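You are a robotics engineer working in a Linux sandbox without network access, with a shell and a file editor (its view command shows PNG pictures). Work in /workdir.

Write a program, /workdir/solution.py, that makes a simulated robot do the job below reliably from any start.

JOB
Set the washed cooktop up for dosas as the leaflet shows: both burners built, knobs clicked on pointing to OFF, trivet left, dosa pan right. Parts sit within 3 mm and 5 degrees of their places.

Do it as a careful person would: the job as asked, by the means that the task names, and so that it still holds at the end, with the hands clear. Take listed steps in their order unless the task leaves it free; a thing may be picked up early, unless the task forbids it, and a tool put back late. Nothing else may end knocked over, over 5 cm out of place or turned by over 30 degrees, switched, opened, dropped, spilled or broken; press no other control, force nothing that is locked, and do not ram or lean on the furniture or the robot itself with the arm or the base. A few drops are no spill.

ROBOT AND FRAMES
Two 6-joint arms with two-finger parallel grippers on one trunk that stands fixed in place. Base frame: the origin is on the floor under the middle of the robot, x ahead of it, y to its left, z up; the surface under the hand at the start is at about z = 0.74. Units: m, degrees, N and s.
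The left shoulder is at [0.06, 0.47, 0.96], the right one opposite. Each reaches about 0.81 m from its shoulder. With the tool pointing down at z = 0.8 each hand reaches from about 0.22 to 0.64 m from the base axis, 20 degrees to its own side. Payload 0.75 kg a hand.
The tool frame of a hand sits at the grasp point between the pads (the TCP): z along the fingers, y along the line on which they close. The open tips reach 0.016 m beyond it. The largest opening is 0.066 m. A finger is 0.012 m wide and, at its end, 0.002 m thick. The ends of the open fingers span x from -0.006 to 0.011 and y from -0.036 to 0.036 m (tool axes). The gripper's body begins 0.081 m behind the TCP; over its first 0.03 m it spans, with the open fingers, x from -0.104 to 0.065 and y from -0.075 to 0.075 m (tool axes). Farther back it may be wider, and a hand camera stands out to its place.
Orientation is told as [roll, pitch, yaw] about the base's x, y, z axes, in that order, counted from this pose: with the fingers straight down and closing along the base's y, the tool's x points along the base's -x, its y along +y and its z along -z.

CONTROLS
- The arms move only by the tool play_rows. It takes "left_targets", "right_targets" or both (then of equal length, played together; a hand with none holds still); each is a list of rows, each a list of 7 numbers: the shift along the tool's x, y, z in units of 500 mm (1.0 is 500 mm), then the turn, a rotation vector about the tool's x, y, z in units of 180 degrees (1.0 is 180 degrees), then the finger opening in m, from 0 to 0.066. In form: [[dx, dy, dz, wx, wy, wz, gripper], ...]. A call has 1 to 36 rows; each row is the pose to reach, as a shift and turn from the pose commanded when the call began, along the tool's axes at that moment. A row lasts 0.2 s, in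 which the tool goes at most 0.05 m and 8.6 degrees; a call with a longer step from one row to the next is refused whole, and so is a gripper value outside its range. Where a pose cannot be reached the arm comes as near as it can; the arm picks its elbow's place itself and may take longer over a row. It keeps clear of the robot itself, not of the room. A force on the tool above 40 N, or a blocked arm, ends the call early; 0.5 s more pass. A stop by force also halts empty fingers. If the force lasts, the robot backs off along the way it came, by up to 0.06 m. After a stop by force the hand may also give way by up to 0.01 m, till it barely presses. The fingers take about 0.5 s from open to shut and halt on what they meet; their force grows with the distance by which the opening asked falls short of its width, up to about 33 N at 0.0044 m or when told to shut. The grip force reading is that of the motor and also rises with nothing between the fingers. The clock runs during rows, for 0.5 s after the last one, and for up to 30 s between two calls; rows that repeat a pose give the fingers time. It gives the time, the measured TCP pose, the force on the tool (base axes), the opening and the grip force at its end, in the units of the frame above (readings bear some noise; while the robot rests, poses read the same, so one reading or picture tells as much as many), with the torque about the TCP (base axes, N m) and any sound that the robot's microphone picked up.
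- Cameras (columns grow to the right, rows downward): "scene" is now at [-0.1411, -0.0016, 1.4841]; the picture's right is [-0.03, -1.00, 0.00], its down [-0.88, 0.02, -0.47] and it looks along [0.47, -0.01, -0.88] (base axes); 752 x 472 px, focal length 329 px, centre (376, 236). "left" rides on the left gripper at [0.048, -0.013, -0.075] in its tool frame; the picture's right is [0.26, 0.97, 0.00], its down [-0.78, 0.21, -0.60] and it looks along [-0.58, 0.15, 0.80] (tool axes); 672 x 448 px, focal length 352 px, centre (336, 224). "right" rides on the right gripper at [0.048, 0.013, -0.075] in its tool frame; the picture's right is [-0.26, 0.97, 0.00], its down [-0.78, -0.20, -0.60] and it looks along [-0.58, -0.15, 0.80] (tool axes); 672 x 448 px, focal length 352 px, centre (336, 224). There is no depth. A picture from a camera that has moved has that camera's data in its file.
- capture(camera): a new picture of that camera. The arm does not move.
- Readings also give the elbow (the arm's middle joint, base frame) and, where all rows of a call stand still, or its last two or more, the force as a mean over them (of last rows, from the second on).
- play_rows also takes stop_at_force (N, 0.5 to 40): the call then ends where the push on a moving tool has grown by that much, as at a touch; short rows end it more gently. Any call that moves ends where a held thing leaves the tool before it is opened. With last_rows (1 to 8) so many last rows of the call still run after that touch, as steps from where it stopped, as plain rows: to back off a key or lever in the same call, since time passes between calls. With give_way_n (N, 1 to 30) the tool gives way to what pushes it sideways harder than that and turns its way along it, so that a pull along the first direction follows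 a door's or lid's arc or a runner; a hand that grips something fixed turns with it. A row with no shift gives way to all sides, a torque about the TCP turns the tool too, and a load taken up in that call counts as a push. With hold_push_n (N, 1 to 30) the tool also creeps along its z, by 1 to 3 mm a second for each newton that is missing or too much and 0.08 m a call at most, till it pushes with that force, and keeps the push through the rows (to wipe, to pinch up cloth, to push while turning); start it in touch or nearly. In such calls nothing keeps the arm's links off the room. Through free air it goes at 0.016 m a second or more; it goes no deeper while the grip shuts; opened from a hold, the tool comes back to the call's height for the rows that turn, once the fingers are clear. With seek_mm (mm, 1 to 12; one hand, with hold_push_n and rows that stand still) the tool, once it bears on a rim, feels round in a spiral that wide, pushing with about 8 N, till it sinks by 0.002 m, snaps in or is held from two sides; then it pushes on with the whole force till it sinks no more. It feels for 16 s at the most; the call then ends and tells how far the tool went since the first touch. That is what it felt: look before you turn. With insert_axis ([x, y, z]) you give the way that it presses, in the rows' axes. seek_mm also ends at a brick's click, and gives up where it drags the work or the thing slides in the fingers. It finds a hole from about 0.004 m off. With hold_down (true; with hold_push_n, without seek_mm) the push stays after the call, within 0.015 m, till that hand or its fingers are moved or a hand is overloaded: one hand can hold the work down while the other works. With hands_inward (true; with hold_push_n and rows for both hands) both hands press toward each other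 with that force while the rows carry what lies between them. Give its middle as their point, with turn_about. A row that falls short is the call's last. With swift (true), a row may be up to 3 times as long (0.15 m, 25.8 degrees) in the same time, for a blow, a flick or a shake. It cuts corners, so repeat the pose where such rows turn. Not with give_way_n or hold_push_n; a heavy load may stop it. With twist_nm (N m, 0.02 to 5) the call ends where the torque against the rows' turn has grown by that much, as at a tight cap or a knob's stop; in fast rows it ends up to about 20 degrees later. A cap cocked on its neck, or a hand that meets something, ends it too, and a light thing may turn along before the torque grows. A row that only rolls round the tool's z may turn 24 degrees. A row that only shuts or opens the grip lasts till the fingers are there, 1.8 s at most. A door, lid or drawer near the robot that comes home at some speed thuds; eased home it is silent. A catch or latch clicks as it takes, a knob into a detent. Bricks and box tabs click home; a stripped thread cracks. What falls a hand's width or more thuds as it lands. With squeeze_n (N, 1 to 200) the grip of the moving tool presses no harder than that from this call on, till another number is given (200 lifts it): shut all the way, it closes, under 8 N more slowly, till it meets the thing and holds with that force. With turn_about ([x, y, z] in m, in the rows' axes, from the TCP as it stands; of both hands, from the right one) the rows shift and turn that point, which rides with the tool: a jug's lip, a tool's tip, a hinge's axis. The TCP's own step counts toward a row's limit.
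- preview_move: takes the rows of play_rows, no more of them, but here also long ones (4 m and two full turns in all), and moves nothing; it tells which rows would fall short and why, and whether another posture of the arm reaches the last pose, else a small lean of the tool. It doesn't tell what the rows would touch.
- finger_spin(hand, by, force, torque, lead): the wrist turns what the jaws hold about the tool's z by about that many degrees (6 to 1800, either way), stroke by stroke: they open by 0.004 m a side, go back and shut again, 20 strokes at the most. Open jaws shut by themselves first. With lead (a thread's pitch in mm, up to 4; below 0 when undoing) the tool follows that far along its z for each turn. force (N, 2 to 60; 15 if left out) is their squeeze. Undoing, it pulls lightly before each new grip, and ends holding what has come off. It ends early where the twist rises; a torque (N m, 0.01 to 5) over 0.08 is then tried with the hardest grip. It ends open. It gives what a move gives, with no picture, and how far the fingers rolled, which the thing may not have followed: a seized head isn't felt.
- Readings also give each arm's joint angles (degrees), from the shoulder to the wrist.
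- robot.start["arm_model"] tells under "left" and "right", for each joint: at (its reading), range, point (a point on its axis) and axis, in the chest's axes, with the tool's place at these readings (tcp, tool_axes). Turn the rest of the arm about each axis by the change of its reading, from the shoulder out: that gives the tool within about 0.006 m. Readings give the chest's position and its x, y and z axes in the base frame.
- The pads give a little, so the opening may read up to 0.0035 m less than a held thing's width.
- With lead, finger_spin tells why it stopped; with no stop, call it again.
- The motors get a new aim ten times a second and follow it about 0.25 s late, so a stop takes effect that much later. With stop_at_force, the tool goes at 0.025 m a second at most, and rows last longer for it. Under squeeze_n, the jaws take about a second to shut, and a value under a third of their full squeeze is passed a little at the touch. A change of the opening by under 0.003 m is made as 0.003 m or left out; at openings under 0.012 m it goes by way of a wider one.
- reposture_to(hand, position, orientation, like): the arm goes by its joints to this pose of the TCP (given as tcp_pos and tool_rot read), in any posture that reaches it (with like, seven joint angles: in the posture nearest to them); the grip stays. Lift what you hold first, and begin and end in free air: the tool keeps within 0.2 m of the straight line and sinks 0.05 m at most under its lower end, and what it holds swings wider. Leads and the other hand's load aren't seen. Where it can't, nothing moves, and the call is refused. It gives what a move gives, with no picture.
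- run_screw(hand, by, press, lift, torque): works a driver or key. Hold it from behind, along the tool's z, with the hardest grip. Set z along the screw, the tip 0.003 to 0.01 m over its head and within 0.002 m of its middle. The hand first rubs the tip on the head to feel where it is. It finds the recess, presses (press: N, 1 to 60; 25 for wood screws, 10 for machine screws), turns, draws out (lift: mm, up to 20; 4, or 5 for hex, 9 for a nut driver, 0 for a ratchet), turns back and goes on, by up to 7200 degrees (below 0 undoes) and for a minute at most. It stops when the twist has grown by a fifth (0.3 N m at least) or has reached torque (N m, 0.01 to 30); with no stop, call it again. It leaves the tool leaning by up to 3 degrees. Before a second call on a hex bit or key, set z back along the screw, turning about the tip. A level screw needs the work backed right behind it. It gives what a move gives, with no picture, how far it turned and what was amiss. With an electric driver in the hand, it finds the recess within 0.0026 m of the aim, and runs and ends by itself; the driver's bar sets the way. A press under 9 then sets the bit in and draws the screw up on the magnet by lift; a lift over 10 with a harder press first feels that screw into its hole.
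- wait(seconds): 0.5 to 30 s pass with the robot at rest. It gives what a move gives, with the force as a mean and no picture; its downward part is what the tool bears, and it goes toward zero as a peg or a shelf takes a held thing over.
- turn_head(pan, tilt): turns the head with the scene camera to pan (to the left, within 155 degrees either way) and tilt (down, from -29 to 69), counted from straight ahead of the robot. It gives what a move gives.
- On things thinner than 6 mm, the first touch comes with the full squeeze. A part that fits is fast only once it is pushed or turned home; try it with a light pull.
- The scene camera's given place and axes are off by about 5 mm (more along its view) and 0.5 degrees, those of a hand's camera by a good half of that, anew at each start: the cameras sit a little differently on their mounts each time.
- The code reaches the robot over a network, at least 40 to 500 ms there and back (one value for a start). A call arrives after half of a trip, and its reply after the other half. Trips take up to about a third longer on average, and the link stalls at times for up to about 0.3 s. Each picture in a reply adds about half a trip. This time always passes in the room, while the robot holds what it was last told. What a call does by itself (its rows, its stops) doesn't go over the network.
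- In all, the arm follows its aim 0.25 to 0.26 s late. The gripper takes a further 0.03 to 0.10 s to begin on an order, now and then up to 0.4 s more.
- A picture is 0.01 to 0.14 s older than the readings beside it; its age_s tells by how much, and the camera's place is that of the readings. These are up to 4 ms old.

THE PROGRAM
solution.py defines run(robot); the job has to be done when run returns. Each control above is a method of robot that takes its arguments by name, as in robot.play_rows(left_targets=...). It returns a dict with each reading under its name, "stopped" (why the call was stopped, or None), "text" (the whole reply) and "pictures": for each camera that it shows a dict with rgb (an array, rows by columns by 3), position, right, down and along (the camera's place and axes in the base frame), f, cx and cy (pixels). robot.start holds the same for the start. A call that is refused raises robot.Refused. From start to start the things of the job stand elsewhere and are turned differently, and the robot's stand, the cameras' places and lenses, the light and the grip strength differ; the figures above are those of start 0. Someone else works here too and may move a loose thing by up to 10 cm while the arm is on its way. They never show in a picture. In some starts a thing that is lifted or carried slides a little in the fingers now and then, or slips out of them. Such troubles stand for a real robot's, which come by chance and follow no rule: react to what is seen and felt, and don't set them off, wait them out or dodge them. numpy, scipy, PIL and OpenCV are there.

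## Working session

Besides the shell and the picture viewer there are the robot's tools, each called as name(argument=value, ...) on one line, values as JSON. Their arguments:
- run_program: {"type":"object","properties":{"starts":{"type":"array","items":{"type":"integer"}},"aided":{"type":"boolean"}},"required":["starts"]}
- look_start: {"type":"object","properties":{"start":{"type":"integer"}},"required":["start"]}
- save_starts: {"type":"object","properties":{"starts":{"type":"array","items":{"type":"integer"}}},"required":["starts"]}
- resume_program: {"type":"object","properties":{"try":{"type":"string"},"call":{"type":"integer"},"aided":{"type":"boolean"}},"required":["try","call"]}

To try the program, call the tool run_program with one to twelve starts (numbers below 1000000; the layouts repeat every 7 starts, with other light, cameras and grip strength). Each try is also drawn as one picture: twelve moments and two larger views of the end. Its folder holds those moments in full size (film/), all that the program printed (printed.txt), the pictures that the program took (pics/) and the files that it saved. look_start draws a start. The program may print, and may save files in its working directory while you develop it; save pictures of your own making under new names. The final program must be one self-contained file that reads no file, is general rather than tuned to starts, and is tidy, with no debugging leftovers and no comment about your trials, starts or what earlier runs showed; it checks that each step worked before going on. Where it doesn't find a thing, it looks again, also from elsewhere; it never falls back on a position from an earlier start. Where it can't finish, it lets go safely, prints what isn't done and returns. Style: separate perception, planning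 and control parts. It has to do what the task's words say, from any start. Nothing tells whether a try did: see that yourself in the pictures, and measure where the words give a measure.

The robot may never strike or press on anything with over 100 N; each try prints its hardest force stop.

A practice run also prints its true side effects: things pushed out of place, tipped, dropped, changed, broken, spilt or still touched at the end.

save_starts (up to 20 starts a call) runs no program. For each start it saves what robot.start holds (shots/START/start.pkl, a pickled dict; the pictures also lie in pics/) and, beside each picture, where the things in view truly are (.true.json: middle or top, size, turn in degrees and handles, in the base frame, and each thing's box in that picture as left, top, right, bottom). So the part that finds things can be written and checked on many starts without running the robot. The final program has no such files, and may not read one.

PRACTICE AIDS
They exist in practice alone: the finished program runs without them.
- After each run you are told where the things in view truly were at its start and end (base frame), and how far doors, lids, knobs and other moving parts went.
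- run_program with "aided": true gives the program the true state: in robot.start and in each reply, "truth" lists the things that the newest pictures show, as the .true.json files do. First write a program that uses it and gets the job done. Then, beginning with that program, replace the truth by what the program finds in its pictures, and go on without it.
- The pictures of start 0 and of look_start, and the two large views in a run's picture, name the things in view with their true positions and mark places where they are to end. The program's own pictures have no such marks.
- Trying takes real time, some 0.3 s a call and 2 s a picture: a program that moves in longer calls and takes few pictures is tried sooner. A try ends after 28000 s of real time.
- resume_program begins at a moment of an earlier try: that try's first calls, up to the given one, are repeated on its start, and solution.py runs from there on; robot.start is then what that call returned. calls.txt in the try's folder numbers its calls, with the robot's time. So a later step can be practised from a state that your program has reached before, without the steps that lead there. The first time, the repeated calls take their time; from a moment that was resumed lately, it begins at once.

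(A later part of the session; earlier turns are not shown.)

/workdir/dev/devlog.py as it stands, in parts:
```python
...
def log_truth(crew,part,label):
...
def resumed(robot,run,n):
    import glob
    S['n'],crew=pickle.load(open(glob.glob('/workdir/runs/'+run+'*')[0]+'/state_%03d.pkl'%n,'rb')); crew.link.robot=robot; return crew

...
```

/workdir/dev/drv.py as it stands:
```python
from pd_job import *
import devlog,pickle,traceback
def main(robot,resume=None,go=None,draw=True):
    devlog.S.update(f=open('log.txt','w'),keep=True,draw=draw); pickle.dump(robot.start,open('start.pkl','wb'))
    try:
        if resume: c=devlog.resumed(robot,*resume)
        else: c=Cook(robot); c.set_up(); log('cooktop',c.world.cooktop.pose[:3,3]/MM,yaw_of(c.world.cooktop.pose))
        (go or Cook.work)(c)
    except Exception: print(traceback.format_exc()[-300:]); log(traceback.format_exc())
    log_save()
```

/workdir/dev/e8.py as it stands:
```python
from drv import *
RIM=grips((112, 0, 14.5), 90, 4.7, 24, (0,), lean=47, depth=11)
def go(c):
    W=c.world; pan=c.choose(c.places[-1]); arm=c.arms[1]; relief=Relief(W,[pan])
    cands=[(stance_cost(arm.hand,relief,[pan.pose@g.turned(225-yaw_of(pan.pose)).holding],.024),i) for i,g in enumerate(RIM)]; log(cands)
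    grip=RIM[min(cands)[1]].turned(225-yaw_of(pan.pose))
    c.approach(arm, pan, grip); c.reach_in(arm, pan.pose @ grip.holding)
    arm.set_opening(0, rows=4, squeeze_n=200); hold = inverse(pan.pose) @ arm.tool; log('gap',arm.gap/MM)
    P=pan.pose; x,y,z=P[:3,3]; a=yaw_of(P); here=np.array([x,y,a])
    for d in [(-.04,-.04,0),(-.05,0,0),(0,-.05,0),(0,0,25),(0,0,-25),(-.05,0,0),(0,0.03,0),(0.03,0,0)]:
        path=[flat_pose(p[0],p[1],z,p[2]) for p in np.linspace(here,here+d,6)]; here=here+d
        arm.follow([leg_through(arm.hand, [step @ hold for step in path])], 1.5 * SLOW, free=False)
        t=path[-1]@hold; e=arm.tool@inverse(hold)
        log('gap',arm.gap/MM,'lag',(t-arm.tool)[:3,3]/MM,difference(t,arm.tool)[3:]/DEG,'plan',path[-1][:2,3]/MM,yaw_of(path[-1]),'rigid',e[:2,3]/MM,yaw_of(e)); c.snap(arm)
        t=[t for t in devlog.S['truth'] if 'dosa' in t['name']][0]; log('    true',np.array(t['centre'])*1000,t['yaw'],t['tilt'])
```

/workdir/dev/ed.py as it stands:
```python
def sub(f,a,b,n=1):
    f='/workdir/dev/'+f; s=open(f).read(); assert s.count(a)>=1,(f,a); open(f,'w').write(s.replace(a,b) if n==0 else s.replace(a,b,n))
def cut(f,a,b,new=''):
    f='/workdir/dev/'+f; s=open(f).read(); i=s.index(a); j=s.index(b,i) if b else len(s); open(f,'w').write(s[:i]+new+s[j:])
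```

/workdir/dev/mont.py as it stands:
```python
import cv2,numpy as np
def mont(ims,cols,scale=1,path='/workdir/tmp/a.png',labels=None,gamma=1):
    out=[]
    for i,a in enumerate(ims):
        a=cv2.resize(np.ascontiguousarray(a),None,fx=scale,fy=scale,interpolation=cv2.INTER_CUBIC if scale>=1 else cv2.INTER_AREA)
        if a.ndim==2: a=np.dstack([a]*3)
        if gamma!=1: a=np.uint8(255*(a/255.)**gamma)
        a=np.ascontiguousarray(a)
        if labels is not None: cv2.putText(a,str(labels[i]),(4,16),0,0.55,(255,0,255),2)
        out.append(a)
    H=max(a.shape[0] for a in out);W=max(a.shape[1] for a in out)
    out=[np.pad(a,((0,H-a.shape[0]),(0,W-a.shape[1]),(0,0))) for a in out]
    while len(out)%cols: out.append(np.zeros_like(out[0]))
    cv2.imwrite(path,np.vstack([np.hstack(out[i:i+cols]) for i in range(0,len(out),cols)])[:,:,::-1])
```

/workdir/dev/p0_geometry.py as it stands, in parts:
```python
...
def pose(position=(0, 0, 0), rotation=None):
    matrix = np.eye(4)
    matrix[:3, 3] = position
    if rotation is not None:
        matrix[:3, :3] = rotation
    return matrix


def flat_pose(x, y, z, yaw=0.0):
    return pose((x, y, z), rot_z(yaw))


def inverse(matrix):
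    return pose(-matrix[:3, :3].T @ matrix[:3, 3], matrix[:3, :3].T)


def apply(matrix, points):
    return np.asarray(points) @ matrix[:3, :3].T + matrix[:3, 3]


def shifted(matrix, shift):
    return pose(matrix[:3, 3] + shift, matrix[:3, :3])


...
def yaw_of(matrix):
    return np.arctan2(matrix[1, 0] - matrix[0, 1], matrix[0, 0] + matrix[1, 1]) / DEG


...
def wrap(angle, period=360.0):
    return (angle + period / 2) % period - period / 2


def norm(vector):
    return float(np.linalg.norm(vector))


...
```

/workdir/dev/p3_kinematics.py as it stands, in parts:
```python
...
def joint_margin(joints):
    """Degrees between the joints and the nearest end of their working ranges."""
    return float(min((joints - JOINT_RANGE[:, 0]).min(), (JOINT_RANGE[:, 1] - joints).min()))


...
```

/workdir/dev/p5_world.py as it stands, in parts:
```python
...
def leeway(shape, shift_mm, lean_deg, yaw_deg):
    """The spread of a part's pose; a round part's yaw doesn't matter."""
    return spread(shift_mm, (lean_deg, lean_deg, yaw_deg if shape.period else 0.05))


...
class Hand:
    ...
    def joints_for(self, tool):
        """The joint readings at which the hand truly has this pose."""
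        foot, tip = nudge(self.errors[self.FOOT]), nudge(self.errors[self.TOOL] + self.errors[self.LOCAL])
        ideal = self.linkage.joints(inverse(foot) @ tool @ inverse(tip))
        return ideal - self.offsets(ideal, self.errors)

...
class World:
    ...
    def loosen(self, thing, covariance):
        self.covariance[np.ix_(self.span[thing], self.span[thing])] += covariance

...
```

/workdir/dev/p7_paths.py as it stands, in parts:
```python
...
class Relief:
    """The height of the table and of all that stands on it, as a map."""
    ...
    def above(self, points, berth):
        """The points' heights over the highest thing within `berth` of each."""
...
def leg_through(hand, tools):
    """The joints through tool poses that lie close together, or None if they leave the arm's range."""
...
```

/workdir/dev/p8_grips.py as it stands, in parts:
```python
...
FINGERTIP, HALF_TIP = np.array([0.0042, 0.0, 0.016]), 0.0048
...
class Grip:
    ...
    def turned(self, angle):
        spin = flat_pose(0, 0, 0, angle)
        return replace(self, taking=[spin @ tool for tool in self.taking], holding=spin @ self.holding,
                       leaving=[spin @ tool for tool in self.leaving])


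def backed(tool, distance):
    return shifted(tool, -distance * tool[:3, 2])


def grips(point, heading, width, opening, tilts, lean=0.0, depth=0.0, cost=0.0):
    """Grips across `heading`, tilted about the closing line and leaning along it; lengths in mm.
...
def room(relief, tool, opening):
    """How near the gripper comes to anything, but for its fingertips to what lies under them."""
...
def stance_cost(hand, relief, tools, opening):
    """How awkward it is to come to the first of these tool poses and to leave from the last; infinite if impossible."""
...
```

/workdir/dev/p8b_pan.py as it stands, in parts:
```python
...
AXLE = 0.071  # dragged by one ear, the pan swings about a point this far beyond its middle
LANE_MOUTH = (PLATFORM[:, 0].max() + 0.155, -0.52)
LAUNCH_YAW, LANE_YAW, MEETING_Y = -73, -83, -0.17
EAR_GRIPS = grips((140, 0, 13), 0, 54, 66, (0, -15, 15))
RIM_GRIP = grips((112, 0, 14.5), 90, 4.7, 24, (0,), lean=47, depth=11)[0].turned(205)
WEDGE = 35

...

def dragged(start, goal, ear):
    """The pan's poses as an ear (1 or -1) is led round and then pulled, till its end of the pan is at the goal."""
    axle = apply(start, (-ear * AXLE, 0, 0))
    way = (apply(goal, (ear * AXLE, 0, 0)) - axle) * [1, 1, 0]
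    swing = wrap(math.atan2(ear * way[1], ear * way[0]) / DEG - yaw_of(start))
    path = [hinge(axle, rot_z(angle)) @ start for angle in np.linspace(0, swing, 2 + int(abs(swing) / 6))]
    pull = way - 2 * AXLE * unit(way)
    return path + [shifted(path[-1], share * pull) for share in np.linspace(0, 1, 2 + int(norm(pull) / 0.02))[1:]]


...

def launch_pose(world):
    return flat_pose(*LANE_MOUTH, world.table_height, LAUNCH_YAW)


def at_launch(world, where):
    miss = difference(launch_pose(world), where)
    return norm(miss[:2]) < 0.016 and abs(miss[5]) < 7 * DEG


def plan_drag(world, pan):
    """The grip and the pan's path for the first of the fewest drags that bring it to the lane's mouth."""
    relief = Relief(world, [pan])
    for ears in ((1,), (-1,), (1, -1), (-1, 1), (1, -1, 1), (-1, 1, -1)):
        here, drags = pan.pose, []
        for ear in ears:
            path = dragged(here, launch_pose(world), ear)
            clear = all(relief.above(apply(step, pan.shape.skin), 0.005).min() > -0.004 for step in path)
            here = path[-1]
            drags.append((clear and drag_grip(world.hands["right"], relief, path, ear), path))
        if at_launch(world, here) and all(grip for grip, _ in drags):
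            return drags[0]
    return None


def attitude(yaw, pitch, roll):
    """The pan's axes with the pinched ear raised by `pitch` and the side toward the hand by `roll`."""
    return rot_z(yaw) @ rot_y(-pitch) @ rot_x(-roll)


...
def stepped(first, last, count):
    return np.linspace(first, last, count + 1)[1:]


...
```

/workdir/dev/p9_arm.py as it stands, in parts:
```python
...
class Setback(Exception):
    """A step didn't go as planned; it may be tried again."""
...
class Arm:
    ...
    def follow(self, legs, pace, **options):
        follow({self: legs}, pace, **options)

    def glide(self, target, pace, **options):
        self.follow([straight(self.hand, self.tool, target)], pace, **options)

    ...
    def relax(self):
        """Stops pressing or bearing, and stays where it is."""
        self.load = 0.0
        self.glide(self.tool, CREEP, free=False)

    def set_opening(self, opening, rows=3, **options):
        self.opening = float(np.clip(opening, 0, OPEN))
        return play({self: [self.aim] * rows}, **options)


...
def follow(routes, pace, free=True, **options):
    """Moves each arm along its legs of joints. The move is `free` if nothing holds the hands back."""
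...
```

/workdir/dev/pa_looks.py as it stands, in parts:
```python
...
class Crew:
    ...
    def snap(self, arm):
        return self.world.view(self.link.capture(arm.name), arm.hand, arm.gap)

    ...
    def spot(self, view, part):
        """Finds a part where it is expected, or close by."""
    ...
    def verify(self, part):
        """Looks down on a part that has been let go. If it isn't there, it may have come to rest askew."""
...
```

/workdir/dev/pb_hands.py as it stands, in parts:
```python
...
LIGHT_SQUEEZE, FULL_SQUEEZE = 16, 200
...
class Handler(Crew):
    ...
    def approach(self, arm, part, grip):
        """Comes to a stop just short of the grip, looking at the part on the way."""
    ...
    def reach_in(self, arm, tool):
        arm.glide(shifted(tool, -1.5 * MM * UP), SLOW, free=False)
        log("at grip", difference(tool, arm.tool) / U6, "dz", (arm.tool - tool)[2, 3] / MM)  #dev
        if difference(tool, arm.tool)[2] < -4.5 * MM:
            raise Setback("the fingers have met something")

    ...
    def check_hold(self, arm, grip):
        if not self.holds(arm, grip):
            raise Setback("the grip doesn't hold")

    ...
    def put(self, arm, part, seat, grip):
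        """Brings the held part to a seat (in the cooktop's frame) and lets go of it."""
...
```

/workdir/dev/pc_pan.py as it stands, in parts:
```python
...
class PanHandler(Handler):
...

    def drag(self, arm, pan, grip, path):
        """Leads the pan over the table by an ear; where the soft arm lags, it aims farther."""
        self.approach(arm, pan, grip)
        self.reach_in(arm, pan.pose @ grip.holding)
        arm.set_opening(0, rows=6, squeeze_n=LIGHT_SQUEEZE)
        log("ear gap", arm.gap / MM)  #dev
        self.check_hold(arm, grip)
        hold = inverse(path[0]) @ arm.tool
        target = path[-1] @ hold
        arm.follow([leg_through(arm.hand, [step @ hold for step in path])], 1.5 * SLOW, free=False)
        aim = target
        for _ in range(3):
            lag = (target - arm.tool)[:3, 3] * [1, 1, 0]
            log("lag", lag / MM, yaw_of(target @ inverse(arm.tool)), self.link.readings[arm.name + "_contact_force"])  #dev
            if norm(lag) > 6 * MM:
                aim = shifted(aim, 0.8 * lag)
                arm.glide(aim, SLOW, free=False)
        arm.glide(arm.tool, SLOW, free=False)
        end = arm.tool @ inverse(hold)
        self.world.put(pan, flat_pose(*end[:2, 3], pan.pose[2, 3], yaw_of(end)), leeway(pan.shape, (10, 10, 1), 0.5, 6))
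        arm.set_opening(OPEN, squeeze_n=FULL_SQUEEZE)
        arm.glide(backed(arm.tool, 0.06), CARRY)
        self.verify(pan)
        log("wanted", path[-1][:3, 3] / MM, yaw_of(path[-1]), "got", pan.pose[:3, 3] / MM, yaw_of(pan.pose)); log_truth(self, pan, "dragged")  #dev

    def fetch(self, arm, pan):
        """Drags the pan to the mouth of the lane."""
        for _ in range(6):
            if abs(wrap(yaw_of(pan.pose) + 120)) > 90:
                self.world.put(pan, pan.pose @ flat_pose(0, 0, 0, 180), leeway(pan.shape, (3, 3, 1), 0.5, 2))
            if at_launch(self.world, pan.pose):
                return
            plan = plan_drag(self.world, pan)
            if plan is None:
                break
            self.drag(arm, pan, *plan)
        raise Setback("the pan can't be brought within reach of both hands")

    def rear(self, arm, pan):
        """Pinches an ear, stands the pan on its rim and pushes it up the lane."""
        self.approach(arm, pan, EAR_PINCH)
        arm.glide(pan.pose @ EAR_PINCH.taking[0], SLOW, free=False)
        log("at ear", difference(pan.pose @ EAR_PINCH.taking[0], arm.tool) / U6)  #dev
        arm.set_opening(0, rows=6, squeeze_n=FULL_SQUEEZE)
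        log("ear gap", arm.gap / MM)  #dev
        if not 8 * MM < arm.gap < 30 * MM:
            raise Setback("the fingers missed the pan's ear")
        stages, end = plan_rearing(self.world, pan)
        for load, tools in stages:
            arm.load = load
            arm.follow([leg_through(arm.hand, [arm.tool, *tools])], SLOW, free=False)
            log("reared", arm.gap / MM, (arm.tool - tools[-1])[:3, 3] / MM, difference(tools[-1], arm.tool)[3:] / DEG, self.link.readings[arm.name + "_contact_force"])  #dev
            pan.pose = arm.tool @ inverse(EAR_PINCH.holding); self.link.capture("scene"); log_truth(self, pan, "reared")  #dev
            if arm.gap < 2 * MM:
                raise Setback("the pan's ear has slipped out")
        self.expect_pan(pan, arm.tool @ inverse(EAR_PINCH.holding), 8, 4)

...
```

```bash
cd /workdir/dev; cat p5_world.py p6_search.py devlog.py; cat lq lg sh.py shp.py
```

```text
from p4_shapes import *  #dev

# ======================================================================================
# Perception 3: one Kalman filter for the poses of the things and the errors of arms and cameras.
# ======================================================================================

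FIT_FLOOR = spread(0.15, 0.05)


def leeway(shape, shift_mm, lean_deg, yaw_deg):
    """The spread of a part's pose; a round part's yaw doesn't matter."""
    return spread(shift_mm, (lean_deg, lean_deg, yaw_deg if shape.period else 0.05))


def slack(held, shift_mm, turn_deg):
    """The spread of a held part's pose, from how it may shift and turn about the fingertips, in tool axes."""
    return carry_spread(spread(shift_mm, turn_deg), inverse(held) @ pose((0.004, 0, 0.008))) + FIT_FLOOR


class HeadCamera:
    name, least_merit = "scene", 1.3
    prior = spread((5, 5, 8), 0.5)

    def __init__(self):
        self.errors = np.zeros(6)

    def viewpoint(self, picture, errors):
        return picture.camera @ nudge(errors)


class Hand:
    """Where a hand and its camera truly are. `errors` holds the joints' zero offsets, the flex of shoulder
    and elbow, fixed nudges of the arm's foot and tool, and a nudge that only holds near the present posture."""
    least_merit = 1.15
    FOOT, TOOL, LOCAL = slice(8, 14), slice(14, 20), slice(20, 26)
    LOCAL_SPREAD = spread(0.45, 0.15)
    prior = block_diag(np.diag([1.5, 1.3, 1.3, 2.5, 2.5, 3.2, 0.25, 0.3]) ** 2,
                       spread((3, 3, 2), 0.1), spread(0.8, 0.25), LOCAL_SPREAD)

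    def __init__(self, name, start):
        self.name, self.side = name, SIDES[name]
        self.linkage = Linkage(self.side, np.add(start["chest position"], start["arm_model"][name]["point"][1]))
        self.told_mount = inverse(read_tool(start, name)) @ Picture(start["pictures"][name]).camera
        self.mount = nominal_mount(self.side)
        self.errors = np.zeros(len(self.prior))
        self.last_joints = np.zeros(6)

    def offsets(self, joints, errors):
        return errors[:6] + np.r_[0, errors[6:8], 0, 0, 0] * gravity_sag(joints)

    def tool(self, joints, errors=None):
        errors = self.errors if errors is None else errors
        ideal = self.linkage.tool(joints + self.offsets(joints, errors))
        return nudge(errors[self.FOOT]) @ ideal @ nudge(errors[self.TOOL] + errors[self.LOCAL])

    def joints_for(self, tool):
        """The joint readings at which the hand truly has this pose."""
        foot, tip = nudge(self.errors[self.FOOT]), nudge(self.errors[self.TOOL] + self.errors[self.LOCAL])
        ideal = self.linkage.joints(inverse(foot) @ tool @ inverse(tip))
        return ideal - self.offsets(ideal, self.errors)

    def joints_in(self, picture):
        return self.linkage.joints(picture.camera @ inverse(self.told_mount))

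    def viewpoint(self, picture, errors):
        return self.tool(self.joints_in(picture), errors) @ self.mount

    def find_mount(self, pictures, gap):
        """Fits the camera's seat to the fingers, which stay dark while the background changes."""
        backdrop = pictures[0].with_pixels(np.percentile([picture.rgb for picture in pictures], 80, axis=0))
        expected = inverse(nominal_mount(self.side))
        covariance = carry_spread(MOUNT_SPREAD, inverse(expected))
        fit = locate(backdrop, Fingers(gap), expected, covariance, count=6)
        for _ in range(2):
            fit = refine(backdrop, Fingers(gap), fit.pose, expected, covariance, reaches=(8, 5, 3, 2, 1.5, 1.5))
        log("mount", self.name, fit.support, difference(inverse(expected), inverse(fit.pose)) / U6)  #dev
        if fit.support > 0.6:
            self.mount = inverse(fit.pose)
        return fit.support > 0.6


def read_tool(readings, name):
    rotation = Rotation.from_euler("xyz", readings[name + "_tool_rot"], degrees=True).as_matrix()
    return pose(readings[name + "_tcp_pos"], rotation @ FINGERS_DOWN)


@dataclass(eq=False)
class Thing:
    """`pose` is in the base frame (None while unknown), but in the tool frame while a hand holds it."""
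    shape: object
    pose: np.ndarray = None
    holder: Hand = None
    prior = np.zeros((6, 6))


@dataclass
class View:
    picture: Picture
    camera: object
    gap: float = 0.0

    @property
    def eye(self):
        return self.camera.viewpoint(self.picture, self.camera.errors)


class World:
    def __init__(self, start, shapes):
        self.head = HeadCamera()
        self.hands = {name: Hand(name, start) for name in SIDES}
        self.cooktop = Thing(Cooktop())
        self.parts = [Thing(shape) for shape in shapes]
        self.cameras = [self.head, *self.hands.values()]
        members = self.cameras + [self.cooktop] + self.parts
        ends = np.cumsum([len(member.prior) for member in members])
        self.span = {member: np.arange(end - len(member.prior), end) for member, end in zip(members, ends)}
        self.covariance = block_diag(*(member.prior for member in members))

    @property
    def table_height(self):
        return self.cooktop.pose[2, 3] - Cooktop.ABOVE_TABLE

    def put(self, thing, where, covariance, holder=None):
        """Starts a thing's estimate afresh. That of a free part is relative to the cooktop."""
        thing.pose, thing.holder = where, holder
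        own, cooktop = self.span[thing], self.span[self.cooktop]
        free = holder is None and thing is not self.cooktop
        tie = adjoint(inverse(where) @ self.cooktop.pose) if free else np.zeros((6, 6))
        self.covariance[own, :] = tie @ self.covariance[cooktop, :]
        self.covariance[:, own] = self.covariance[:, cooktop] @ tie.T
        self.loosen(thing, covariance)

    def loosen(self, thing, covariance):
        self.covariance[np.ix_(self.span[thing], self.span[thing])] += covariance

    def fade_local_error(self, hand, joints):
        kept = np.exp(-np.abs(joints - hand.last_joints).max() / 30)
        hand.last_joints = joints
        hand.errors[hand.LOCAL] *= kept
        local = self.span[hand][hand.LOCAL]
        self.covariance[local, :] *= kept
        self.covariance[:, local] *= kept
        self.covariance[np.ix_(local, local)] += (1 - kept ** 2) * hand.LOCAL_SPREAD

    def view(self, picture, camera, gap=0.0):
        if camera is not self.head:
            self.fade_local_error(camera, camera.joints_in(picture))
            picture.blocked = widened(Fingers(gap).cover(picture, inverse(camera.mount)), 4)
        return View(picture, camera, gap)

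    def relative(self, view, thing, errors):
        """The thing's pose in the camera's frame."""
        if thing.holder is not None:
            return inverse(thing.holder.mount) @ thing.pose
        return inverse(view.camera.viewpoint(view.picture, errors)) @ thing.pose

    def predict(self, view, thing):
        """Where the thing should show, how sure that is, and how it depends on the filter's state."""
        errors = view.camera.errors
        expected = self.relative(view, thing, errors)
        slopes = np.zeros((6, len(self.covariance)))
        slopes[:, self.span[thing]] = np.eye(6)
        if thing.holder is None:
            for index, step in zip(self.span[view.camera], np.eye(len(errors)) * 1e-5):
                slopes[:, index] = difference(expected, self.relative(view, thing, errors + step)) / 1e-5
        return expected, slopes @ self.covariance @ slopes.T + FIT_FLOOR, slopes

    def hidden(self, view, top, counts):
        """The pixels where the robot, or one of the things that count, may cover what ends at the height `top`."""
        mask, from_base = np.zeros_like(view.picture.blocked), inverse(view.eye)
        for other in filter(counts, [self.cooktop] + self.parts):
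            if other.pose is None or other.holder not in (None, view.camera):
                continue
            placed = other.pose if other.holder is None else view.eye @ inverse(other.holder.mount) @ other.pose
            for hull in other.shape.hulls:
                points = apply(placed, hull)
                if points[:, 2].max() > top - 0.002 and not (other is self.cooktop and top > placed[2, 3] - 0.02):
                    paint_hull(mask, view.picture, apply(from_base, points))
        if top < PLATFORM[0, 2] - 0.01:
            paint_hull(mask, view.picture, apply(from_base, PLATFORM))
        return widened(mask, 2) | view.picture.blocked

    def share_in_sight(self, view, thing):
        """How much of the thing's outline the picture should show."""
        expected = self.relative(view, thing, view.camera.errors)
        if expected[2, 3] < 0.02:
            return 0.0
        outline = thing.shape.outline(inverse(expected)[:3, 3])
        return len(Trace(view.picture, outline, expected, self.mask_for(view, thing)).pixels) / max(len(outline), 1)

    def mask_for(self, view, thing):
        expected = self.relative(view, thing, view.camera.errors)
        return self.hidden(view, (view.eye @ expected)[2, 3] + thing.shape.height, lambda other: other is not thing)

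    def match(self, view, thing):
        """How well the thing's outline fits the picture, without taking anything in."""
        return locate(view.picture, thing.shape, *self.predict(view, thing)[:2], self.mask_for(view, thing)).merit

    def observe(self, view, thing, strictness=1.0):
        """Looks for the thing where it is expected and, if it shows there, takes in what is seen."""
        expected, covariance, slopes = self.predict(view, thing)
        mask = self.mask_for(view, thing)
        fit = locate(view.picture, thing.shape, expected, covariance, mask)
        good = fit.support >= strictness * thing.shape.least_support and fit.length >= 12 and fit.surprise < 5.5
        log_fit(self, view, thing, expected, fit, mask, good)  #dev
        if not good:
            return None
        if fit.surprise > 0.5 and norm(difference(expected, fit.pose)[:3]) > 5 * MM:
            self.correct(self.covariance @ slopes.T @ np.linalg.solve(covariance, difference(expected, fit.pose)))
            expected, covariance, slopes = self.predict(view, thing)
            fit = refine(view.picture, thing.shape, fit.pose, expected, covariance, mask, (2, 1.5))
        gain = self.covariance @ slopes.T @ np.linalg.inv(covariance)
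        self.correct(gain @ difference(expected, fit.pose))
        self.covariance -= gain @ (covariance - fit.covariance) @ gain.T
        self.covariance = (self.covariance + self.covariance.T) / 2
        return fit

    def correct(self, step):
        for camera in self.cameras:
            camera.errors += step[self.span[camera]]
        for thing in [self.cooktop] + self.parts:
            if thing.pose is not None:
                thing.pose = thing.pose @ nudge(step[self.span[thing]])
from p5_world import *  #dev

# ======================================================================================
# Perception 4: searching a picture for parts whose place isn't known.
# ======================================================================================

TABLE_X, TABLE_Y, TILE = (0.15, 0.95), (-0.8, 0.7), 0.1


@dataclass
class Sighting:
    shape: Part
    pose: np.ndarray
    merit: float


def floors(world, points):
    """The height of the table or the cooktop at these points."""
    x, y, _ = apply(inverse(world.cooktop.pose), points).T
    on_top = (Cooktop.FRONT < x) & (x < Cooktop.BACK) & (np.abs(y) < Cooktop.HALF_WIDTH)
    return world.table_height + on_top * Cooktop.ABOVE_TABLE


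def scan_tile(world, view, shape, middle, mask):
    """The best-matching (score, pose) of a shape within one tile of the table or the cooktop."""
    picture, from_base = view.picture, inverse(view.eye)
    pixel_size = norm(apply(from_base, middle)) / picture.focal
    radius = int(np.clip(np.rint(3.2 * MM / pixel_size), 1, 5))
    steps = np.linspace(-TILE / 2, TILE / 2, int(TILE / (1.5 * radius * pixel_size)) + 2)
    places = middle + block(steps, steps, (0,))
    places = places[np.abs(floors(world, places) - middle[2]) < MM]
    places = places[picture.shows(picture.project(apply(from_base, places)), picture.blocked * 0, border=-60)]
    best = (0.0, None)
    for yaw in shape.scan_turns if len(places) else ():
        placed = from_base @ flat_pose(*middle, yaw)
        trace = Trace(picture, shape.outline(inverse(placed)[:3, 3]), placed, whole=True, most=90)
        if len(trace.pixels) < 8:
            continue
        pixels = picture.project(np.float32(trace.points) + np.float32((places - middle) @ from_base[:3, :3].T)[:, None])
        seen = picture.shows(pixels, mask) * trace.weight / trace.weight.sum()
        scores = (edge_strength(picture, trace, pixels, radius) * seen).sum(1) / np.maximum(seen.sum(1), 0.7)
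        if scores.max() > best[0]:
            best = (scores.max(), flat_pose(*places[scores.argmax()], yaw))
    return best


def sight(view, shape, near, mask):
    """Fits the shape close to a pose, whichever way it is turned."""
    covariance = spread((4, 4, 2), (0.6, 0.6, 8 if shape.period else 0.1))
    fits = [locate(view.picture, shape, inverse(view.eye) @ near @ flat_pose(0, 0, 0, yaw), covariance, mask, count=2)
            for yaw in range(0, shape.period or 1, 30)]
    fit = max(fits, key=lambda fit: fit.merit)
    whole = Trace(view.picture, shape.outline(inverse(fit.pose)[:3, 3]), fit.pose, whole=True).weight.sum()
    found = view.eye @ fit.pose
    merit = fit.support * min(fit.length / (0.6 * whole + 1e-6), 1) / shape.least_support
    return Sighting(shape, flat_pose(*found[:2, 3], near[2, 3], yaw_of(found)), merit)


def search(world, view, shape, near=None, reach=0.17, count=4):
    """Sightings of a shape anywhere in the picture, or within `reach` of a point."""
    tiles = block(np.arange(*TABLE_X, TILE), np.arange(*TABLE_Y, TILE), (0,)) + [TILE / 2, TILE / 2, 0]
    if near is not None:
        tiles = tiles[np.hypot(*(tiles - near)[:, :2].T) < reach + TILE / 2]
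    levels = {height: world.hidden(view, height + shape.height, lambda thing: thing is world.cooktop)
              for height in (world.table_height, world.cooktop.pose[2, 3])}
    peaks = [(*scan_tile(world, view, shape, tile + height * UP, mask), mask)
             for tile in tiles for height, mask in levels.items()
             if norm(tile + height * UP - view.eye[:3, 3]) < 14 * shape.radius + 0.6]
    tried, sightings = [], []
    for score, where, mask in sorted(peaks, key=lambda peak: -peak[0]):
        if score < 0.2 or len(tried) == count or taken(world, shape, where):
            continue
        if all(norm((where - other)[:3, 3]) > 0.015 for other in tried):
            found = sight(view, shape, where, mask)
            tried.append(found.pose)
            log("  sighting", shape.name, found.pose[:3, 3] / MM, score, found.merit)  #dev
            rivals = {type(part.shape): part.shape for part in world.parts
                      if 0.7 < part.shape.radius / shape.radius < 1.4 and type(part.shape) is not type(shape)}
            if found.merit >= view.camera.least_merit and all(
                    sight(view, rival, found.pose, mask).merit < found.merit for rival in rivals.values()):
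                sightings.append(found)
    return sorted(sightings, key=lambda sighting: -sighting.merit)


def taken(world, shape, where):
    """Whether a known part already lies there."""
    return any(norm((part.pose - where)[:2, 3]) < 0.55 * (part.shape.radius + shape.radius)
               and (type(part.shape) is type(shape) or abs(part.pose[2, 3] - where[2, 3]) < 0.004)
               for part in world.parts if part.pose is not None and part.holder is None)


def discover(world, view, near=None):
    """Searches a picture for the parts that are missing."""
    for kind in dict.fromkeys(type(part.shape) for part in world.parts if part.pose is None):
        missing = [part for part in world.parts if part.pose is None and type(part.shape) is kind]
        for sighting in search(world, view, missing[0].shape, near, count=2 + len(missing)):
            if missing and not taken(world, sighting.shape, sighting.pose):
                world.put(missing[0], sighting.pose, leeway(sighting.shape, (8, 8, 1.5), 0.4, 4))
                if world.observe(view, missing[0]):
                    log("found", sighting.shape.name, missing[0].pose[:3, 3] / MM, yaw_of(missing[0].pose), sighting.merit)  #dev
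                    missing.pop(0)
                else:
                    missing[0].pose = None
import numpy as np, pickle, time, cv2, os
np.set_printoptions(suppress=True,linewidth=220,precision=2)
U6=np.r_[[.001]*3,[np.pi/180]*3]
S=dict(f=None,calls=[],n=0,t=0,fits=0,draw=False,stdout=False,keep=False,start=None)
def fmt(a): return '%.3g'%a if isinstance(a,(float,np.floating)) and abs(a)<100 else '%.0f'%a if isinstance(a,(float,np.floating)) else str(a)
def log(*a):
    s='[%d %.0fs] '%(S['n'],S['t'])+' '.join(map(fmt,a))
    if S['stdout']: print(s)
    if S['f']: S['f'].write(s+'\n'); S['f'].flush()
def log_call(name,k,r):
    S['n']+=1; S['t']=r.get('time_s',S['t'])
    if S['keep']: S['calls'].append((name,k,r))
    if 'truth' in r: S['truth']=r['truth']
    if r.get('stopped'): log('STOP',name,r['stopped'])
    for l in r.get('text','').split('\n'):
        if any(w in l.lower() for w in ('sound','heard','click','thud','short','microph')): log('  >',l[:200])
def log_save():
    if S['keep']: pickle.dump(S['calls'],open('log.pkl','wb'))
def log_fit(world,view,thing,expected,fit,mask,good):
    from p0_geometry import difference
    log('  fit',view.camera.name,thing.shape.name,'held' if thing.holder else '','OK' if good else 'BAD','sup',fit.support,'len',round(fit.length),'sur',fit.surprise,difference(expected,fit.pose)/U6,'sd',np.sqrt(np.diag(fit.covariance))/U6)
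    if S['draw']:
        from viz import overlay
        t0=time.process_time()
        os.makedirs('fits',exist_ok=True); a=overlay(view.picture,[(thing.shape,fit.pose,mask)],1.5)
        cv2.imwrite('fits/%03d_%s%s.jpg'%(S['n'],thing.shape.name.replace(' ','_'),'' if good else '_BAD'),a[:,:,::-1])
NAMES={'Cup':'burner cup','Tray':'washed drip tray','Crown':'brass burner crown','Support':'washed pan support','Trivet':'washed trivet','Pan':'washed dosa pan','Knob':'cooktop knob'}
def log_truth(crew,part,label):
    if 'truth' not in S: return
    from p0_geometry import apply,yaw_of,lean_of,wrap
    P=part.pose
    if part.holder is not None: P=[a for a in crew.arms if a.hand is part.holder][0].tool@P
    kind=type(part.shape).__name__; c=apply(P,(0,0,part.shape.height/2))
    T=[t for t in S['truth'] if t['name']==NAMES[kind]]
    if not T: return log('TRUTH',label,'not in view')
    t=min(T,key=lambda t:np.linalg.norm(c-t['centre'])); yaw=t['yaw']+(90 if kind=='Knob' else 0)
    if 'off' in S and part.holder is not None:
        from p0_geometry import inverse
        T=inverse(P@inverse(part.pose)); log('INHAND',label,'true',apply(T,np.array(t['centre'])+S['off'])*1000,'est',apply(T,c)*1000)
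    if label=='before': S['off']=c-t['centre']
    log('TRUTH',label,kind,np.array(t['centre'])*1000,'z',np.array(t['foot_top_z'])*1000,'yaw',yaw,'tilt',t['tilt'],'| est-true',(c-t['centre'])*1000,'dyaw',wrap(yaw_of(P)-yaw,part.shape.period) if part.shape.period else 0,'lean',lean_of(P))

def checkpoint(crew):
    if not S['keep']: return
    r=crew.link.robot; crew.link.robot=None; rd=crew.link.readings; crew.link.readings={k:v for k,v in rd.items() if k!='pictures'}
    pickle.dump((S['n'],crew),open('state_%03d.pkl'%S['n'],'wb')); crew.link.robot=r; crew.link.readings=rd; log('CHECKPOINT',S['n'])
def resumed(robot,run,n):
    import glob
    S['n'],crew=pickle.load(open(glob.glob('/workdir/runs/'+run+'*')[0]+'/state_%03d.pkl'%n,'rb')); crew.link.robot=robot; return crew

def log_misfit(c,place):
    from p0_geometry import inverse,yaw_of,lean_of,wrap
    m=inverse(c.world.cooktop.pose@place.seat)@place.part.pose; p=place.kind.period
    log('MISFIT',place.name,m[:3,3]*1000,'lean',lean_of(m),'yaw',wrap(yaw_of(m),p) if p else 0); log_truth(c,place.part,'left')
#!/bin/bash
# lq RUN : brief
grep -h "=====\|MISFIT\|SETBACK\|MISSING\|STOP\|TRUTH left\|press\|Error\|CHECKP\|  >\|GIVE\|REPORT" /workdir/runs/$1*/log.txt | sed 's/ z \[[^]]*\]//; s/|.*//; s/drip //; s/burner //; s/ goal.*//' | awk '/TRUTH left/{sub(/.*TRUTH left [A-Za-z]* /,""); printf " T %s",$0; next} /CHECKP/{printf " #%s",$NF; next} {printf "\n%s",$0} END{print ""}' | cut -c1-${3:-170} | tail -${2:-100}
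#!/bin/bash
# lg RUN [tail-count] [grep -v extra]
grep -v "short\|  fit \|settle\|sighting\|found \|mount\|^ \|Traceback" /workdir/runs/$1*/log.txt | tail -${2:-40} | cut -c1-${3:-200}
import sys,glob,cv2; sys.path.insert(0,'/workdir/dev')
from mont import mont
d=sys.argv[1]; cols=int(sys.argv[2]); sc=float(sys.argv[3]); F=[f for p in sys.argv[4:] for f in sorted(glob.glob(glob.glob('/workdir/runs/'+d+'*')[0]+'/'+p))]
mont([cv2.imread(f)[:,:,::-1] for f in F],cols,sc,labels=[f.split('/')[-1][:30] for f in F])
import sys,glob,pickle,numpy as np; sys.path.insert(0,'/workdir/dev')
from mont import mont
L=pickle.load(open(glob.glob('/workdir/runs/'+sys.argv[1]+'*')[0]+'/log.pkl','rb')); N=[int(a) for a in sys.argv[4:]]
mont([np.uint8(list(L[n-1][2]['pictures'].values())[0]['rgb']) for n in N],int(sys.argv[2]),float(sys.argv[3]),labels=N,gamma=.7)
```

```bash
cd /workdir; ls runs | tail -20; ls runs/052*/; ls runs/052*/pics runs/052*/fits 2>/dev/null; dev/lg 052_start2 40 220
```

```text
036_start1
037_start1
038_start1
039_start1
040_start1
041_start1
041_start2
042_start1
042_start2
043_start1
044_start1
045_start1
046_start1
047_start1
048_start2
048_start3
049_start3
050_start2
051_start2
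052_start2
calls.txt
film
film.png
fits
log.pkl
log.txt
pics
printed.txt
solution.py
start.pkl
runs/052_start2/fits:
501_dosa_pan.jpg
503_dosa_pan.jpg

runs/052_start2/pics:
551_left.json
551_left.png
554_right.json
554_right.png
556_right.json
556_right.png
[498 0s] [(0.32653061224489793, 0), (0.32653061224489793, 1)]
[505 1175s] at grip [-3.42  0.09 -5.99 -0.34 -0.35  0.07] dz 4.14
p9_arm.Setback: the fingers have met something
```

```bash
cd /workdir; python3 dev/sh.py 052 2 0.8 'fits/*'; ls runs/052*/film; tail -12 runs/052*/calls.txt | cut -c1-200
```

```text
00_1157s.png
01_1157s.png
02_1157s.png
03_1157s.png
04_1157s.png
05_1157s.png
06_1175s.png
07_1175s.png
08_1175s.png
09_1175s.png
10_1175s.png
11_1175s.png
494 1142.1 s play_rows
495 1145.3 s play_rows
496 1153.3 s play_rows
497 1156.7 s play_rows
498 1156.7 s capture
499 1162.6 s play_rows
500 1166.8 s play_rows
501 1166.8 s capture
502 1169.9 s play_rows
503 1169.9 s capture
504 1172.0 s play_rows
505 1175.0 s play_rows
```

View /workdir/tmp/a.png

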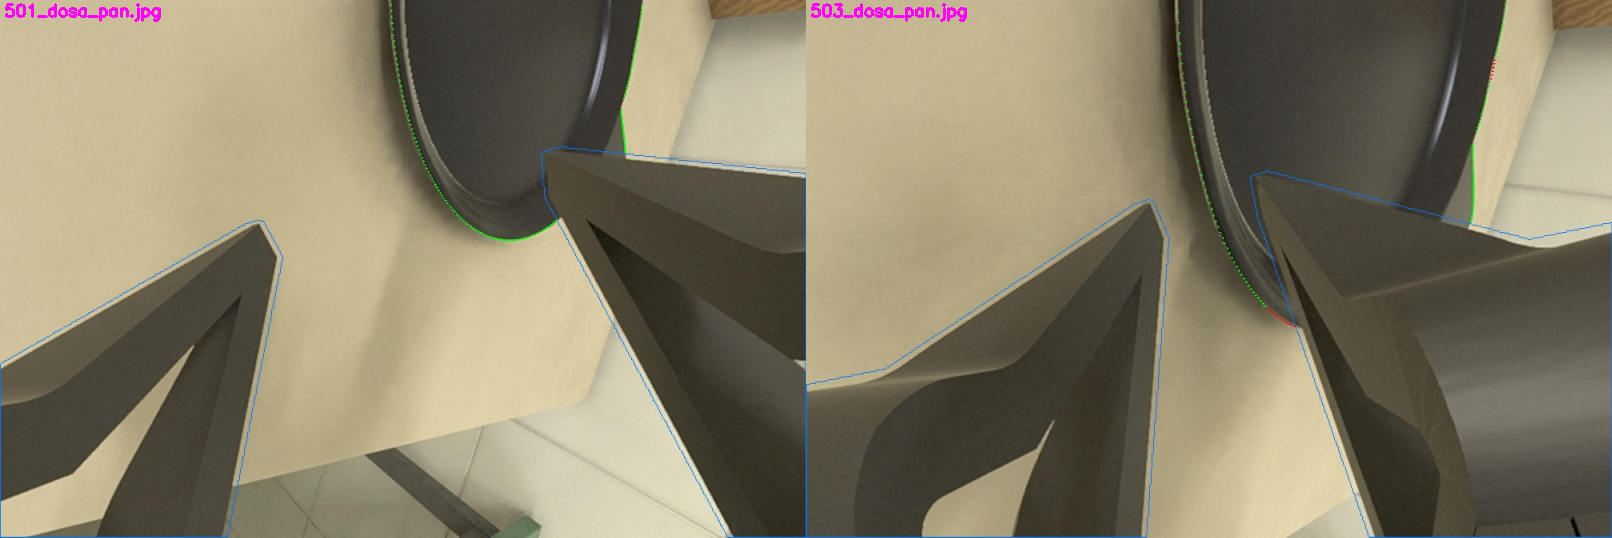

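```bash
cd /workdir/dev; sed -i 's/RIM=grips((112, 0, 14.5), 90, 4.7, 24, (0,), lean=47, depth=11)/RIM=grips((112, 0, 14.5), 90, 4.7, 15, (0,), lean=47, depth=8)/; s/holding\],.024)/holding],.015)/' e8.py; cat ../solution.py
```

```text
import sys; sys.path.insert(0,'/workdir/dev')
from e8 import *
def run(robot): main(robot,('048_start2',498),go)
```

resume_program(try="048_start2", call=498, aided=true)

```text
start 2: the program ran to its end; ended at 1201 s after 24 calls; force stops 0; side effects: hob pan is still touched; picture: runs/053_start2/film.png
truly, at the start (base frame, m): burner cup middle [0.385, 0.119, 0.776], turned -100.0 degrees; washed drip tray middle [0.328, 0.26, 0.747], turned -88.0 degrees; brass burner crown middle [0.384, -0.092, 0.748], turned -91.0 degrees; washed pan support middle [0.646, 0.378, 0.755], turned -80.0 degrees; burner cup middle [0.39, 0.034, 0.776], turned -87.0 degrees; washed drip tray middle [0.327, -0.429, 0.747], turned -85.0 degrees; brass burner crown middle [0.261, -0.017, 0.748], turned -84.0 degrees; washed pan support middle [0.396, 0.511, 0.755], turned -36.0 degrees; washed trivet middle [0.314, -0.242, 0.745], turned -110.0 degrees; washed dosa pan middle [0.645, -0.43, 0.753], turned -12.0 degrees; cooktop knob middle [0.3, 0.107, 0.756], turned -21.0 degrees; cooktop knob middle [0.289, -0.121, 0.756], turned -160.0 degrees
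truly, at the end (base frame, m): burner cup middle [0.636, 0.135, 0.8], turned -131.0 degrees; washed drip tray middle [0.637, 0.134, 0.83], turned 58.0 degrees; brass burner crown middle [0.636, -0.135, 0.838], turned -31.0 degrees; washed pan support middle [0.637, -0.134, 0.85], turned -136.0 degrees; burner cup middle [0.635, -0.135, 0.8], turned -67.0 degrees; washed drip tray middle [0.635, -0.135, 0.83], turned -73.0 degrees; brass burner crown middle [0.636, 0.135, 0.838], turned 25.0 degrees; washed pan support middle [0.637, 0.135, 0.85], turned 136.0 degrees; washed trivet middle [0.635, 0.133, 0.866], turned -90.0 degrees; washed dosa pan middle [0.527, -0.489, 0.753], turned -9.0 degrees; cooktop knob middle [0.469, 0.135, 0.853], turned -90.0 degrees; cooktop knob middle [0.469, -0.135, 0.853], turned -93.0 degrees
```

```bash
cd /workdir; dev/lg 053_start2 40 220
```

```text
[498 0s] [(0.32653061224489793, 0), (0.32653061224489793, 1)]
[505 1175s] at grip [-0.57 -1.13  0.16 -0.04 -0.14 -0.39] dz -0.932
[506 1177s] gap 4.4
[507 1180s] gap 4.4 lag [-1.33 -8.12  0.72] [ 0.14  0.31 -0.37] plan [ 601.56 -475.02] -12.4 rigid [ 602.13 -466.29] -11.9
[508 1180s]     true [ 606. -461.  753.] -12 0
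[509 1182s] gap 4.4 lag [-1.18 -0.3   0.97] [ 0.08 -0.35  0.56] plan [ 551.56 -475.02] -12.4 rigid [ 553.64 -475.59] -13.1
[510 1182s]     true [ 558. -471.  753.] -14 0
[511 1185s] gap 4.4 lag [ -2.17 -10.64   1.  ] [ 0.04  1.3  -1.12] plan [ 551.56 -525.02] -12.4 rigid [ 551.06 -512.04] -10.7
[512 1185s]     true [ 550. -503.  753.] -7 0
[513 1189s] gap 4.4 lag [1.03 0.04 1.03] [0.12 0.27 0.32] plan [ 551.56 -525.02] 12.6 rigid [ 550.42 -525.07] 12.6
[514 1189s]     true [ 555. -521.  753.] 11 0
[515 1192s] gap 4.4 lag [-0.78 -0.91  0.82] [ 0.11  0.05 -1.09] plan [ 551.56 -525.02] -12.4 rigid [ 551.31 -523.26] -11.6
[516 1192s]     true [ 545. -510.  753.] -5 0
[517 1195s] gap 4.4 lag [-1.8  -0.71  1.01] [-0.06 -0.22 -0.13] plan [ 501.56 -525.02] -12.4 rigid [ 503.55 -524.47] -12.5
[518 1195s]     true [ 507. -518.  753.] -11 0
[519 1198s] gap 4.4 lag [ 1.58 10.71  0.98] [ 0.34 -1.64  1.09] plan [ 501.56 -495.02] -12.4 rigid [ 502.87 -508.64] -14.4
[520 1198s]     true [ 506. -503.  753.] -13 0
[521 1201s] gap 4.4 lag [3.38 3.03 0.81] [0.24 0.01 0.  ] plan [ 531.56 -495.02] -12.4 rigid [ 528.11 -498.1 ] -12.4
[522 1201s]     true [ 527. -489.  753.] -9 0
```

```bash
cd /workdir/dev
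python3 - <<'E'
from ed import *
cut('p8b_pan.py','AXLE = ','WEDGE = 35','''LANE_MOUTH = (PLATFORM[:, 0].max() + 0.155, -0.52)
LAUNCH_YAW, LANE_YAW, MEETING_Y = -73, -83, -0.17
RIM_GRIPS = grips((112, 0, 14.5), 90, 4.7, 15, (0, -15, 15, -30, 30), lean=47, depth=8)
RIM_GRIP = grips((112, 0, 14.5), 90, 4.7, 24, (0,), lean=47, depth=11)[0].turned(205)
''')
cut('p8b_pan.py','def dragged','def launch_pose','')
cut('p8b_pan.py','def plan_drag','def attitude','''def sliding(*corners):
    """Flat poses close together, from each of these to the next."""
    path = [corners[0]]
    for first, last in zip(corners, corners[1:]):
        shift, swing = (last - first)[:3, 3], wrap(yaw_of(last) - yaw_of(first))
        path += [flat_pose(*(first[:3, 3] + share * shift), yaw_of(first) + share * swing)
                 for share in stepped(0, 1, 1 + int(norm(shift) / 0.03 + abs(swing) / 12))]
    return path


def reach_along(hand, relief, path, grip):
    """For how many of the pan's poses the hand can keep a grip, and at what cost."""
    cost, count = stance_cost(hand, relief, [path[0] @ grip.holding], grip.opening), 0
    while np.isfinite(cost) and count < len(path):
        tool = path[count] @ grip.holding
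        if joint_margin(hand.joints_for(tool)) < 3 or room(relief, tool, grip.opening) < 0.01:
            break
        count += 1
    for count in range(count, 1, -1):
        tools = [step @ grip.holding for step in path[:count]]
        last = stance_cost(hand, relief, tools[-1:], grip.opening)
        if np.isfinite(last) and leg_through(hand, tools) is not None:
            return count, grip.cost + cost + last
    return 0, np.inf


def plan_drag(world, pan):
    """The grip on the rim and the pan's path that bring it nearest to the lane's mouth."""
    relief, hand, goal = Relief(world, [pan]), world.hands["right"], launch_pose(world)
    x, y, z = goal[:3, 3]
    wide = [flat_pose(x + 0.08, y - 0.02, z, yaw_of(end)) for end in (pan.pose, goal)]
    aside = shifted(pan.pose, (0, -0.05, 0))
    for corners in ([], wide, [aside, *wide]) if pan.pose[0, 3] < x + 0.06 else (wide, [aside, *wide]):
        path = sliding(pan.pose, *corners, goal)
        if any(relief.above(apply(step, pan.shape.skin), 0.005).min() < -0.004 for step in path[1:]):
            continue
        options = [grip.turned(angle) for angle in range(0, 360, 15) if abs(wrap(angle, 180)) > 25 for grip in RIM_GRIPS]
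        reaches = [reach_along(hand, relief, path, grip) for grip in options]
        best = min(range(len(options)), key=lambda index: reaches[index][1] - 2 * reaches[index][0]
                   - 20 * (reaches[index][0] == len(path)))
        if reaches[best][0]:
            return options[best], path[:reaches[best][0]]
    return None


''')
E
cat > ../tmp/t_drag.py <<'E'
import sys; sys.path.insert(0,'/workdir/dev')
from drv import *
import time
for run,n in (('048_start2',498),('048_start3',306)):
    S=devlog.S; c=devlog.resumed(None,run,n); W=c.world
    pan=[p for p in W.parts if type(p.shape) is Pan][0]
    for p in W.parts:
        if p is not pan and p not in c.seated: p.pose=None
    print('cooktop',W.cooktop.pose[:3,3])
    dy=W.cooktop.pose[1,3]
    for x,y,a in ((.645,-.43,-12),(.67,-.47,-3),(.615,-.43,-17),(.55,-.5,-10),(.72,-.5,10),(.65,-.56,-40),(.36,-.5,-60),(.33,-.54,-82)):
        pan.pose=flat_pose(x,y+dy*(x>.4),W.table_height,a); out=[]; t=time.time()
        for k in range(5):
            if at_launch(W,pan.pose): break
            r=plan_drag(W,pan)
            if r is None: out.append('NONE'); break
            g,path=r; tl=path[0]@g.holding; d=apply(tl,FINGERTIP)-path[0][:3,3]
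            pan.pose=path[-1]; out.append('az%d c%.1f ->(%.2f %.2f %d)'%(math.atan2(d[1],d[0])/DEG%360,g.cost,*pan.pose[:2,3],yaw_of(pan.pose)))
        print((x,y,a),out,'%.1fs'%(time.time()-t))
E
python3 ../tmp/t_drag.py
```

```text
cooktop [ 0.63 -0.    0.83]
(0.645, -0.43, -12) ['az243 c0.0 ->(0.42 -0.54 -32)', 'az282 c0.0 ->(0.34 -0.52 -73)'] 0.2s
(0.67, -0.47, -3) ['az236 c0.0 ->(0.42 -0.54 -14)', 'az285 c0.0 ->(0.39 -0.53 -73)', 'az242 c0.0 ->(0.34 -0.52 -73)'] 0.3s
(0.615, -0.43, -17) ['az253 c0.0 ->(0.42 -0.54 -50)', 'az264 c0.0 ->(0.34 -0.52 -73)'] 0.2s
(0.55, -0.5, -10) ['az260 c0.0 ->(0.42 -0.54 -52)', 'az263 c0.0 ->(0.34 -0.52 -73)'] 0.2s
(0.72, -0.5, 10) ['az234 c0.0 ->(0.42 -0.54 -1)', 'az283 c0.0 ->(0.42 -0.54 -61)', 'az253 c0.0 ->(0.34 -0.52 -73)'] 0.3s
(0.65, -0.56, -40) ['az229 c0.0 ->(0.42 -0.54 -51)', 'az264 c0.0 ->(0.34 -0.52 -73)'] 0.2s
(0.36, -0.5, -60) ['az255 c0.0 ->(0.34 -0.52 -73)'] 0.1s
(0.33, -0.54, -82) ['az308 c0.0 ->(0.34 -0.52 -73)'] 0.2s
cooktop [ 0.58 -0.05  0.83]
(0.645, -0.43, -12) ['az243 c0.0 ->(0.42 -0.54 -32)', 'az282 c0.0 ->(0.34 -0.52 -73)'] 0.2s
(0.67, -0.47, -3) ['az236 c0.0 ->(0.42 -0.54 -14)', 'az285 c0.0 ->(0.39 -0.53 -73)', 'az242 c0.0 ->(0.34 -0.52 -73)'] 0.3s
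(0.615, -0.43, -17) ['az253 c0.0 ->(0.42 -0.54 -50)', 'az264 c0.0 ->(0.34 -0.52 -73)'] 0.2s
(0.55, -0.5, -10) ['az260 c0.0 ->(0.42 -0.54 -52)', 'az263 c0.0 ->(0.34 -0.52 -73)'] 0.2s
(0.72, -0.5, 10) ['az220 c0.0 ->(0.42 -0.54 10)', 'az280 c0.0 ->(0.42 -0.54 -49)', 'az265 c0.0 ->(0.34 -0.52 -73)'] 0.3s
(0.65, -0.56, -40) ['az229 c0.0 ->(0.42 -0.54 -51)', 'az264 c0.0 ->(0.34 -0.52 -73)'] 0.2s
(0.36, -0.5, -60) ['az255 c0.0 ->(0.34 -0.52 -73)'] 0.1s
(0.33, -0.54, -82) ['az247 c0.0 ->(0.34 -0.52 -73)'] 0.2s
```

```bash
cd /workdir/dev; python3 - <<'E'
from ed import *
cut('pc_pan.py','    def drag(','    def rear(','''    def drag(self, arm, pan, grip, path):
        """Leads the pan over the table by its rim. Where it is seen to lag, the hand aims farther."""
        self.approach(arm, pan, grip)
        self.reach_in(arm, pan.pose @ grip.holding)
        arm.set_opening(0, rows=4, squeeze_n=FULL_SQUEEZE)
        log("rim gap", arm.gap / MM)  #dev
        self.check_hold(arm, grip)
        hold, goal = inverse(pan.pose) @ arm.tool, path[-1]
        path = [pan.pose, *path[1:]]
        for _ in range(3):
            arm.follow([leg_through(arm.hand, [arm.tool] + [step @ hold for step in path[1:]])], 1.5 * SLOW, free=False)
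            self.check_hold(arm, grip)
            end = arm.tool @ inverse(hold)
            self.world.put(pan, flat_pose(*end[:2, 3], pan.pose[2, 3], yaw_of(end)), leeway(pan.shape, (8, 8, 1), 0.5, 5))
            seen = self.spot(self.snap(arm), pan)
            log("wanted", goal[:3, 3] / MM, yaw_of(goal), "got", pan.pose[:3, 3] / MM, yaw_of(pan.pose), seen); log_truth(self, pan, "dragged")  #dev
            if not seen or at_launch(self.world, pan.pose) or not at_launch(self.world, goal):
                break
            path = sliding(end, goal @ inverse(pan.pose) @ path[-1])
        arm.relax()
        self.world.loosen(pan, leeway(pan.shape, (3, 3, 0.1), 0.1, 3))
        arm.set_opening(grip.opening)
        arm.glide(backed(arm.tool, NEAR), CARRY)
        self.verify(pan)

    def fetch(self, arm, pan):
        """Drags the pan to the mouth of the lane."""
        for _ in range(6):
            if abs(wrap(yaw_of(pan.pose) - LAUNCH_YAW)) > 90:
                self.world.put(pan, pan.pose @ flat_pose(0, 0, 0, 180), leeway(pan.shape, (3, 3, 1), 0.5, 2))
            log("pan at", pan.pose[:3, 3] / MM, yaw_of(pan.pose)); log_truth(self, pan, "fetch")  #dev
            if at_launch(self.world, pan.pose):
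                return
            plan = plan_drag(self.world, pan)
            if plan is None:
                break
            self.drag(arm, pan, *plan)
        raise Setback("the pan can't be brought within reach of both hands")

''')
E
cat e7.py; cat > ../solution.py <<'E'
import sys; sys.path.insert(0,'/workdir/dev')
from e7 import *
def run(robot): main(robot,('048_start2',498),go)
E
```

```text
from drv import *
def go(c):
    place=c.places[-1]; place.part=c.choose(place); c.move_pan(place.part,place.seat)
```

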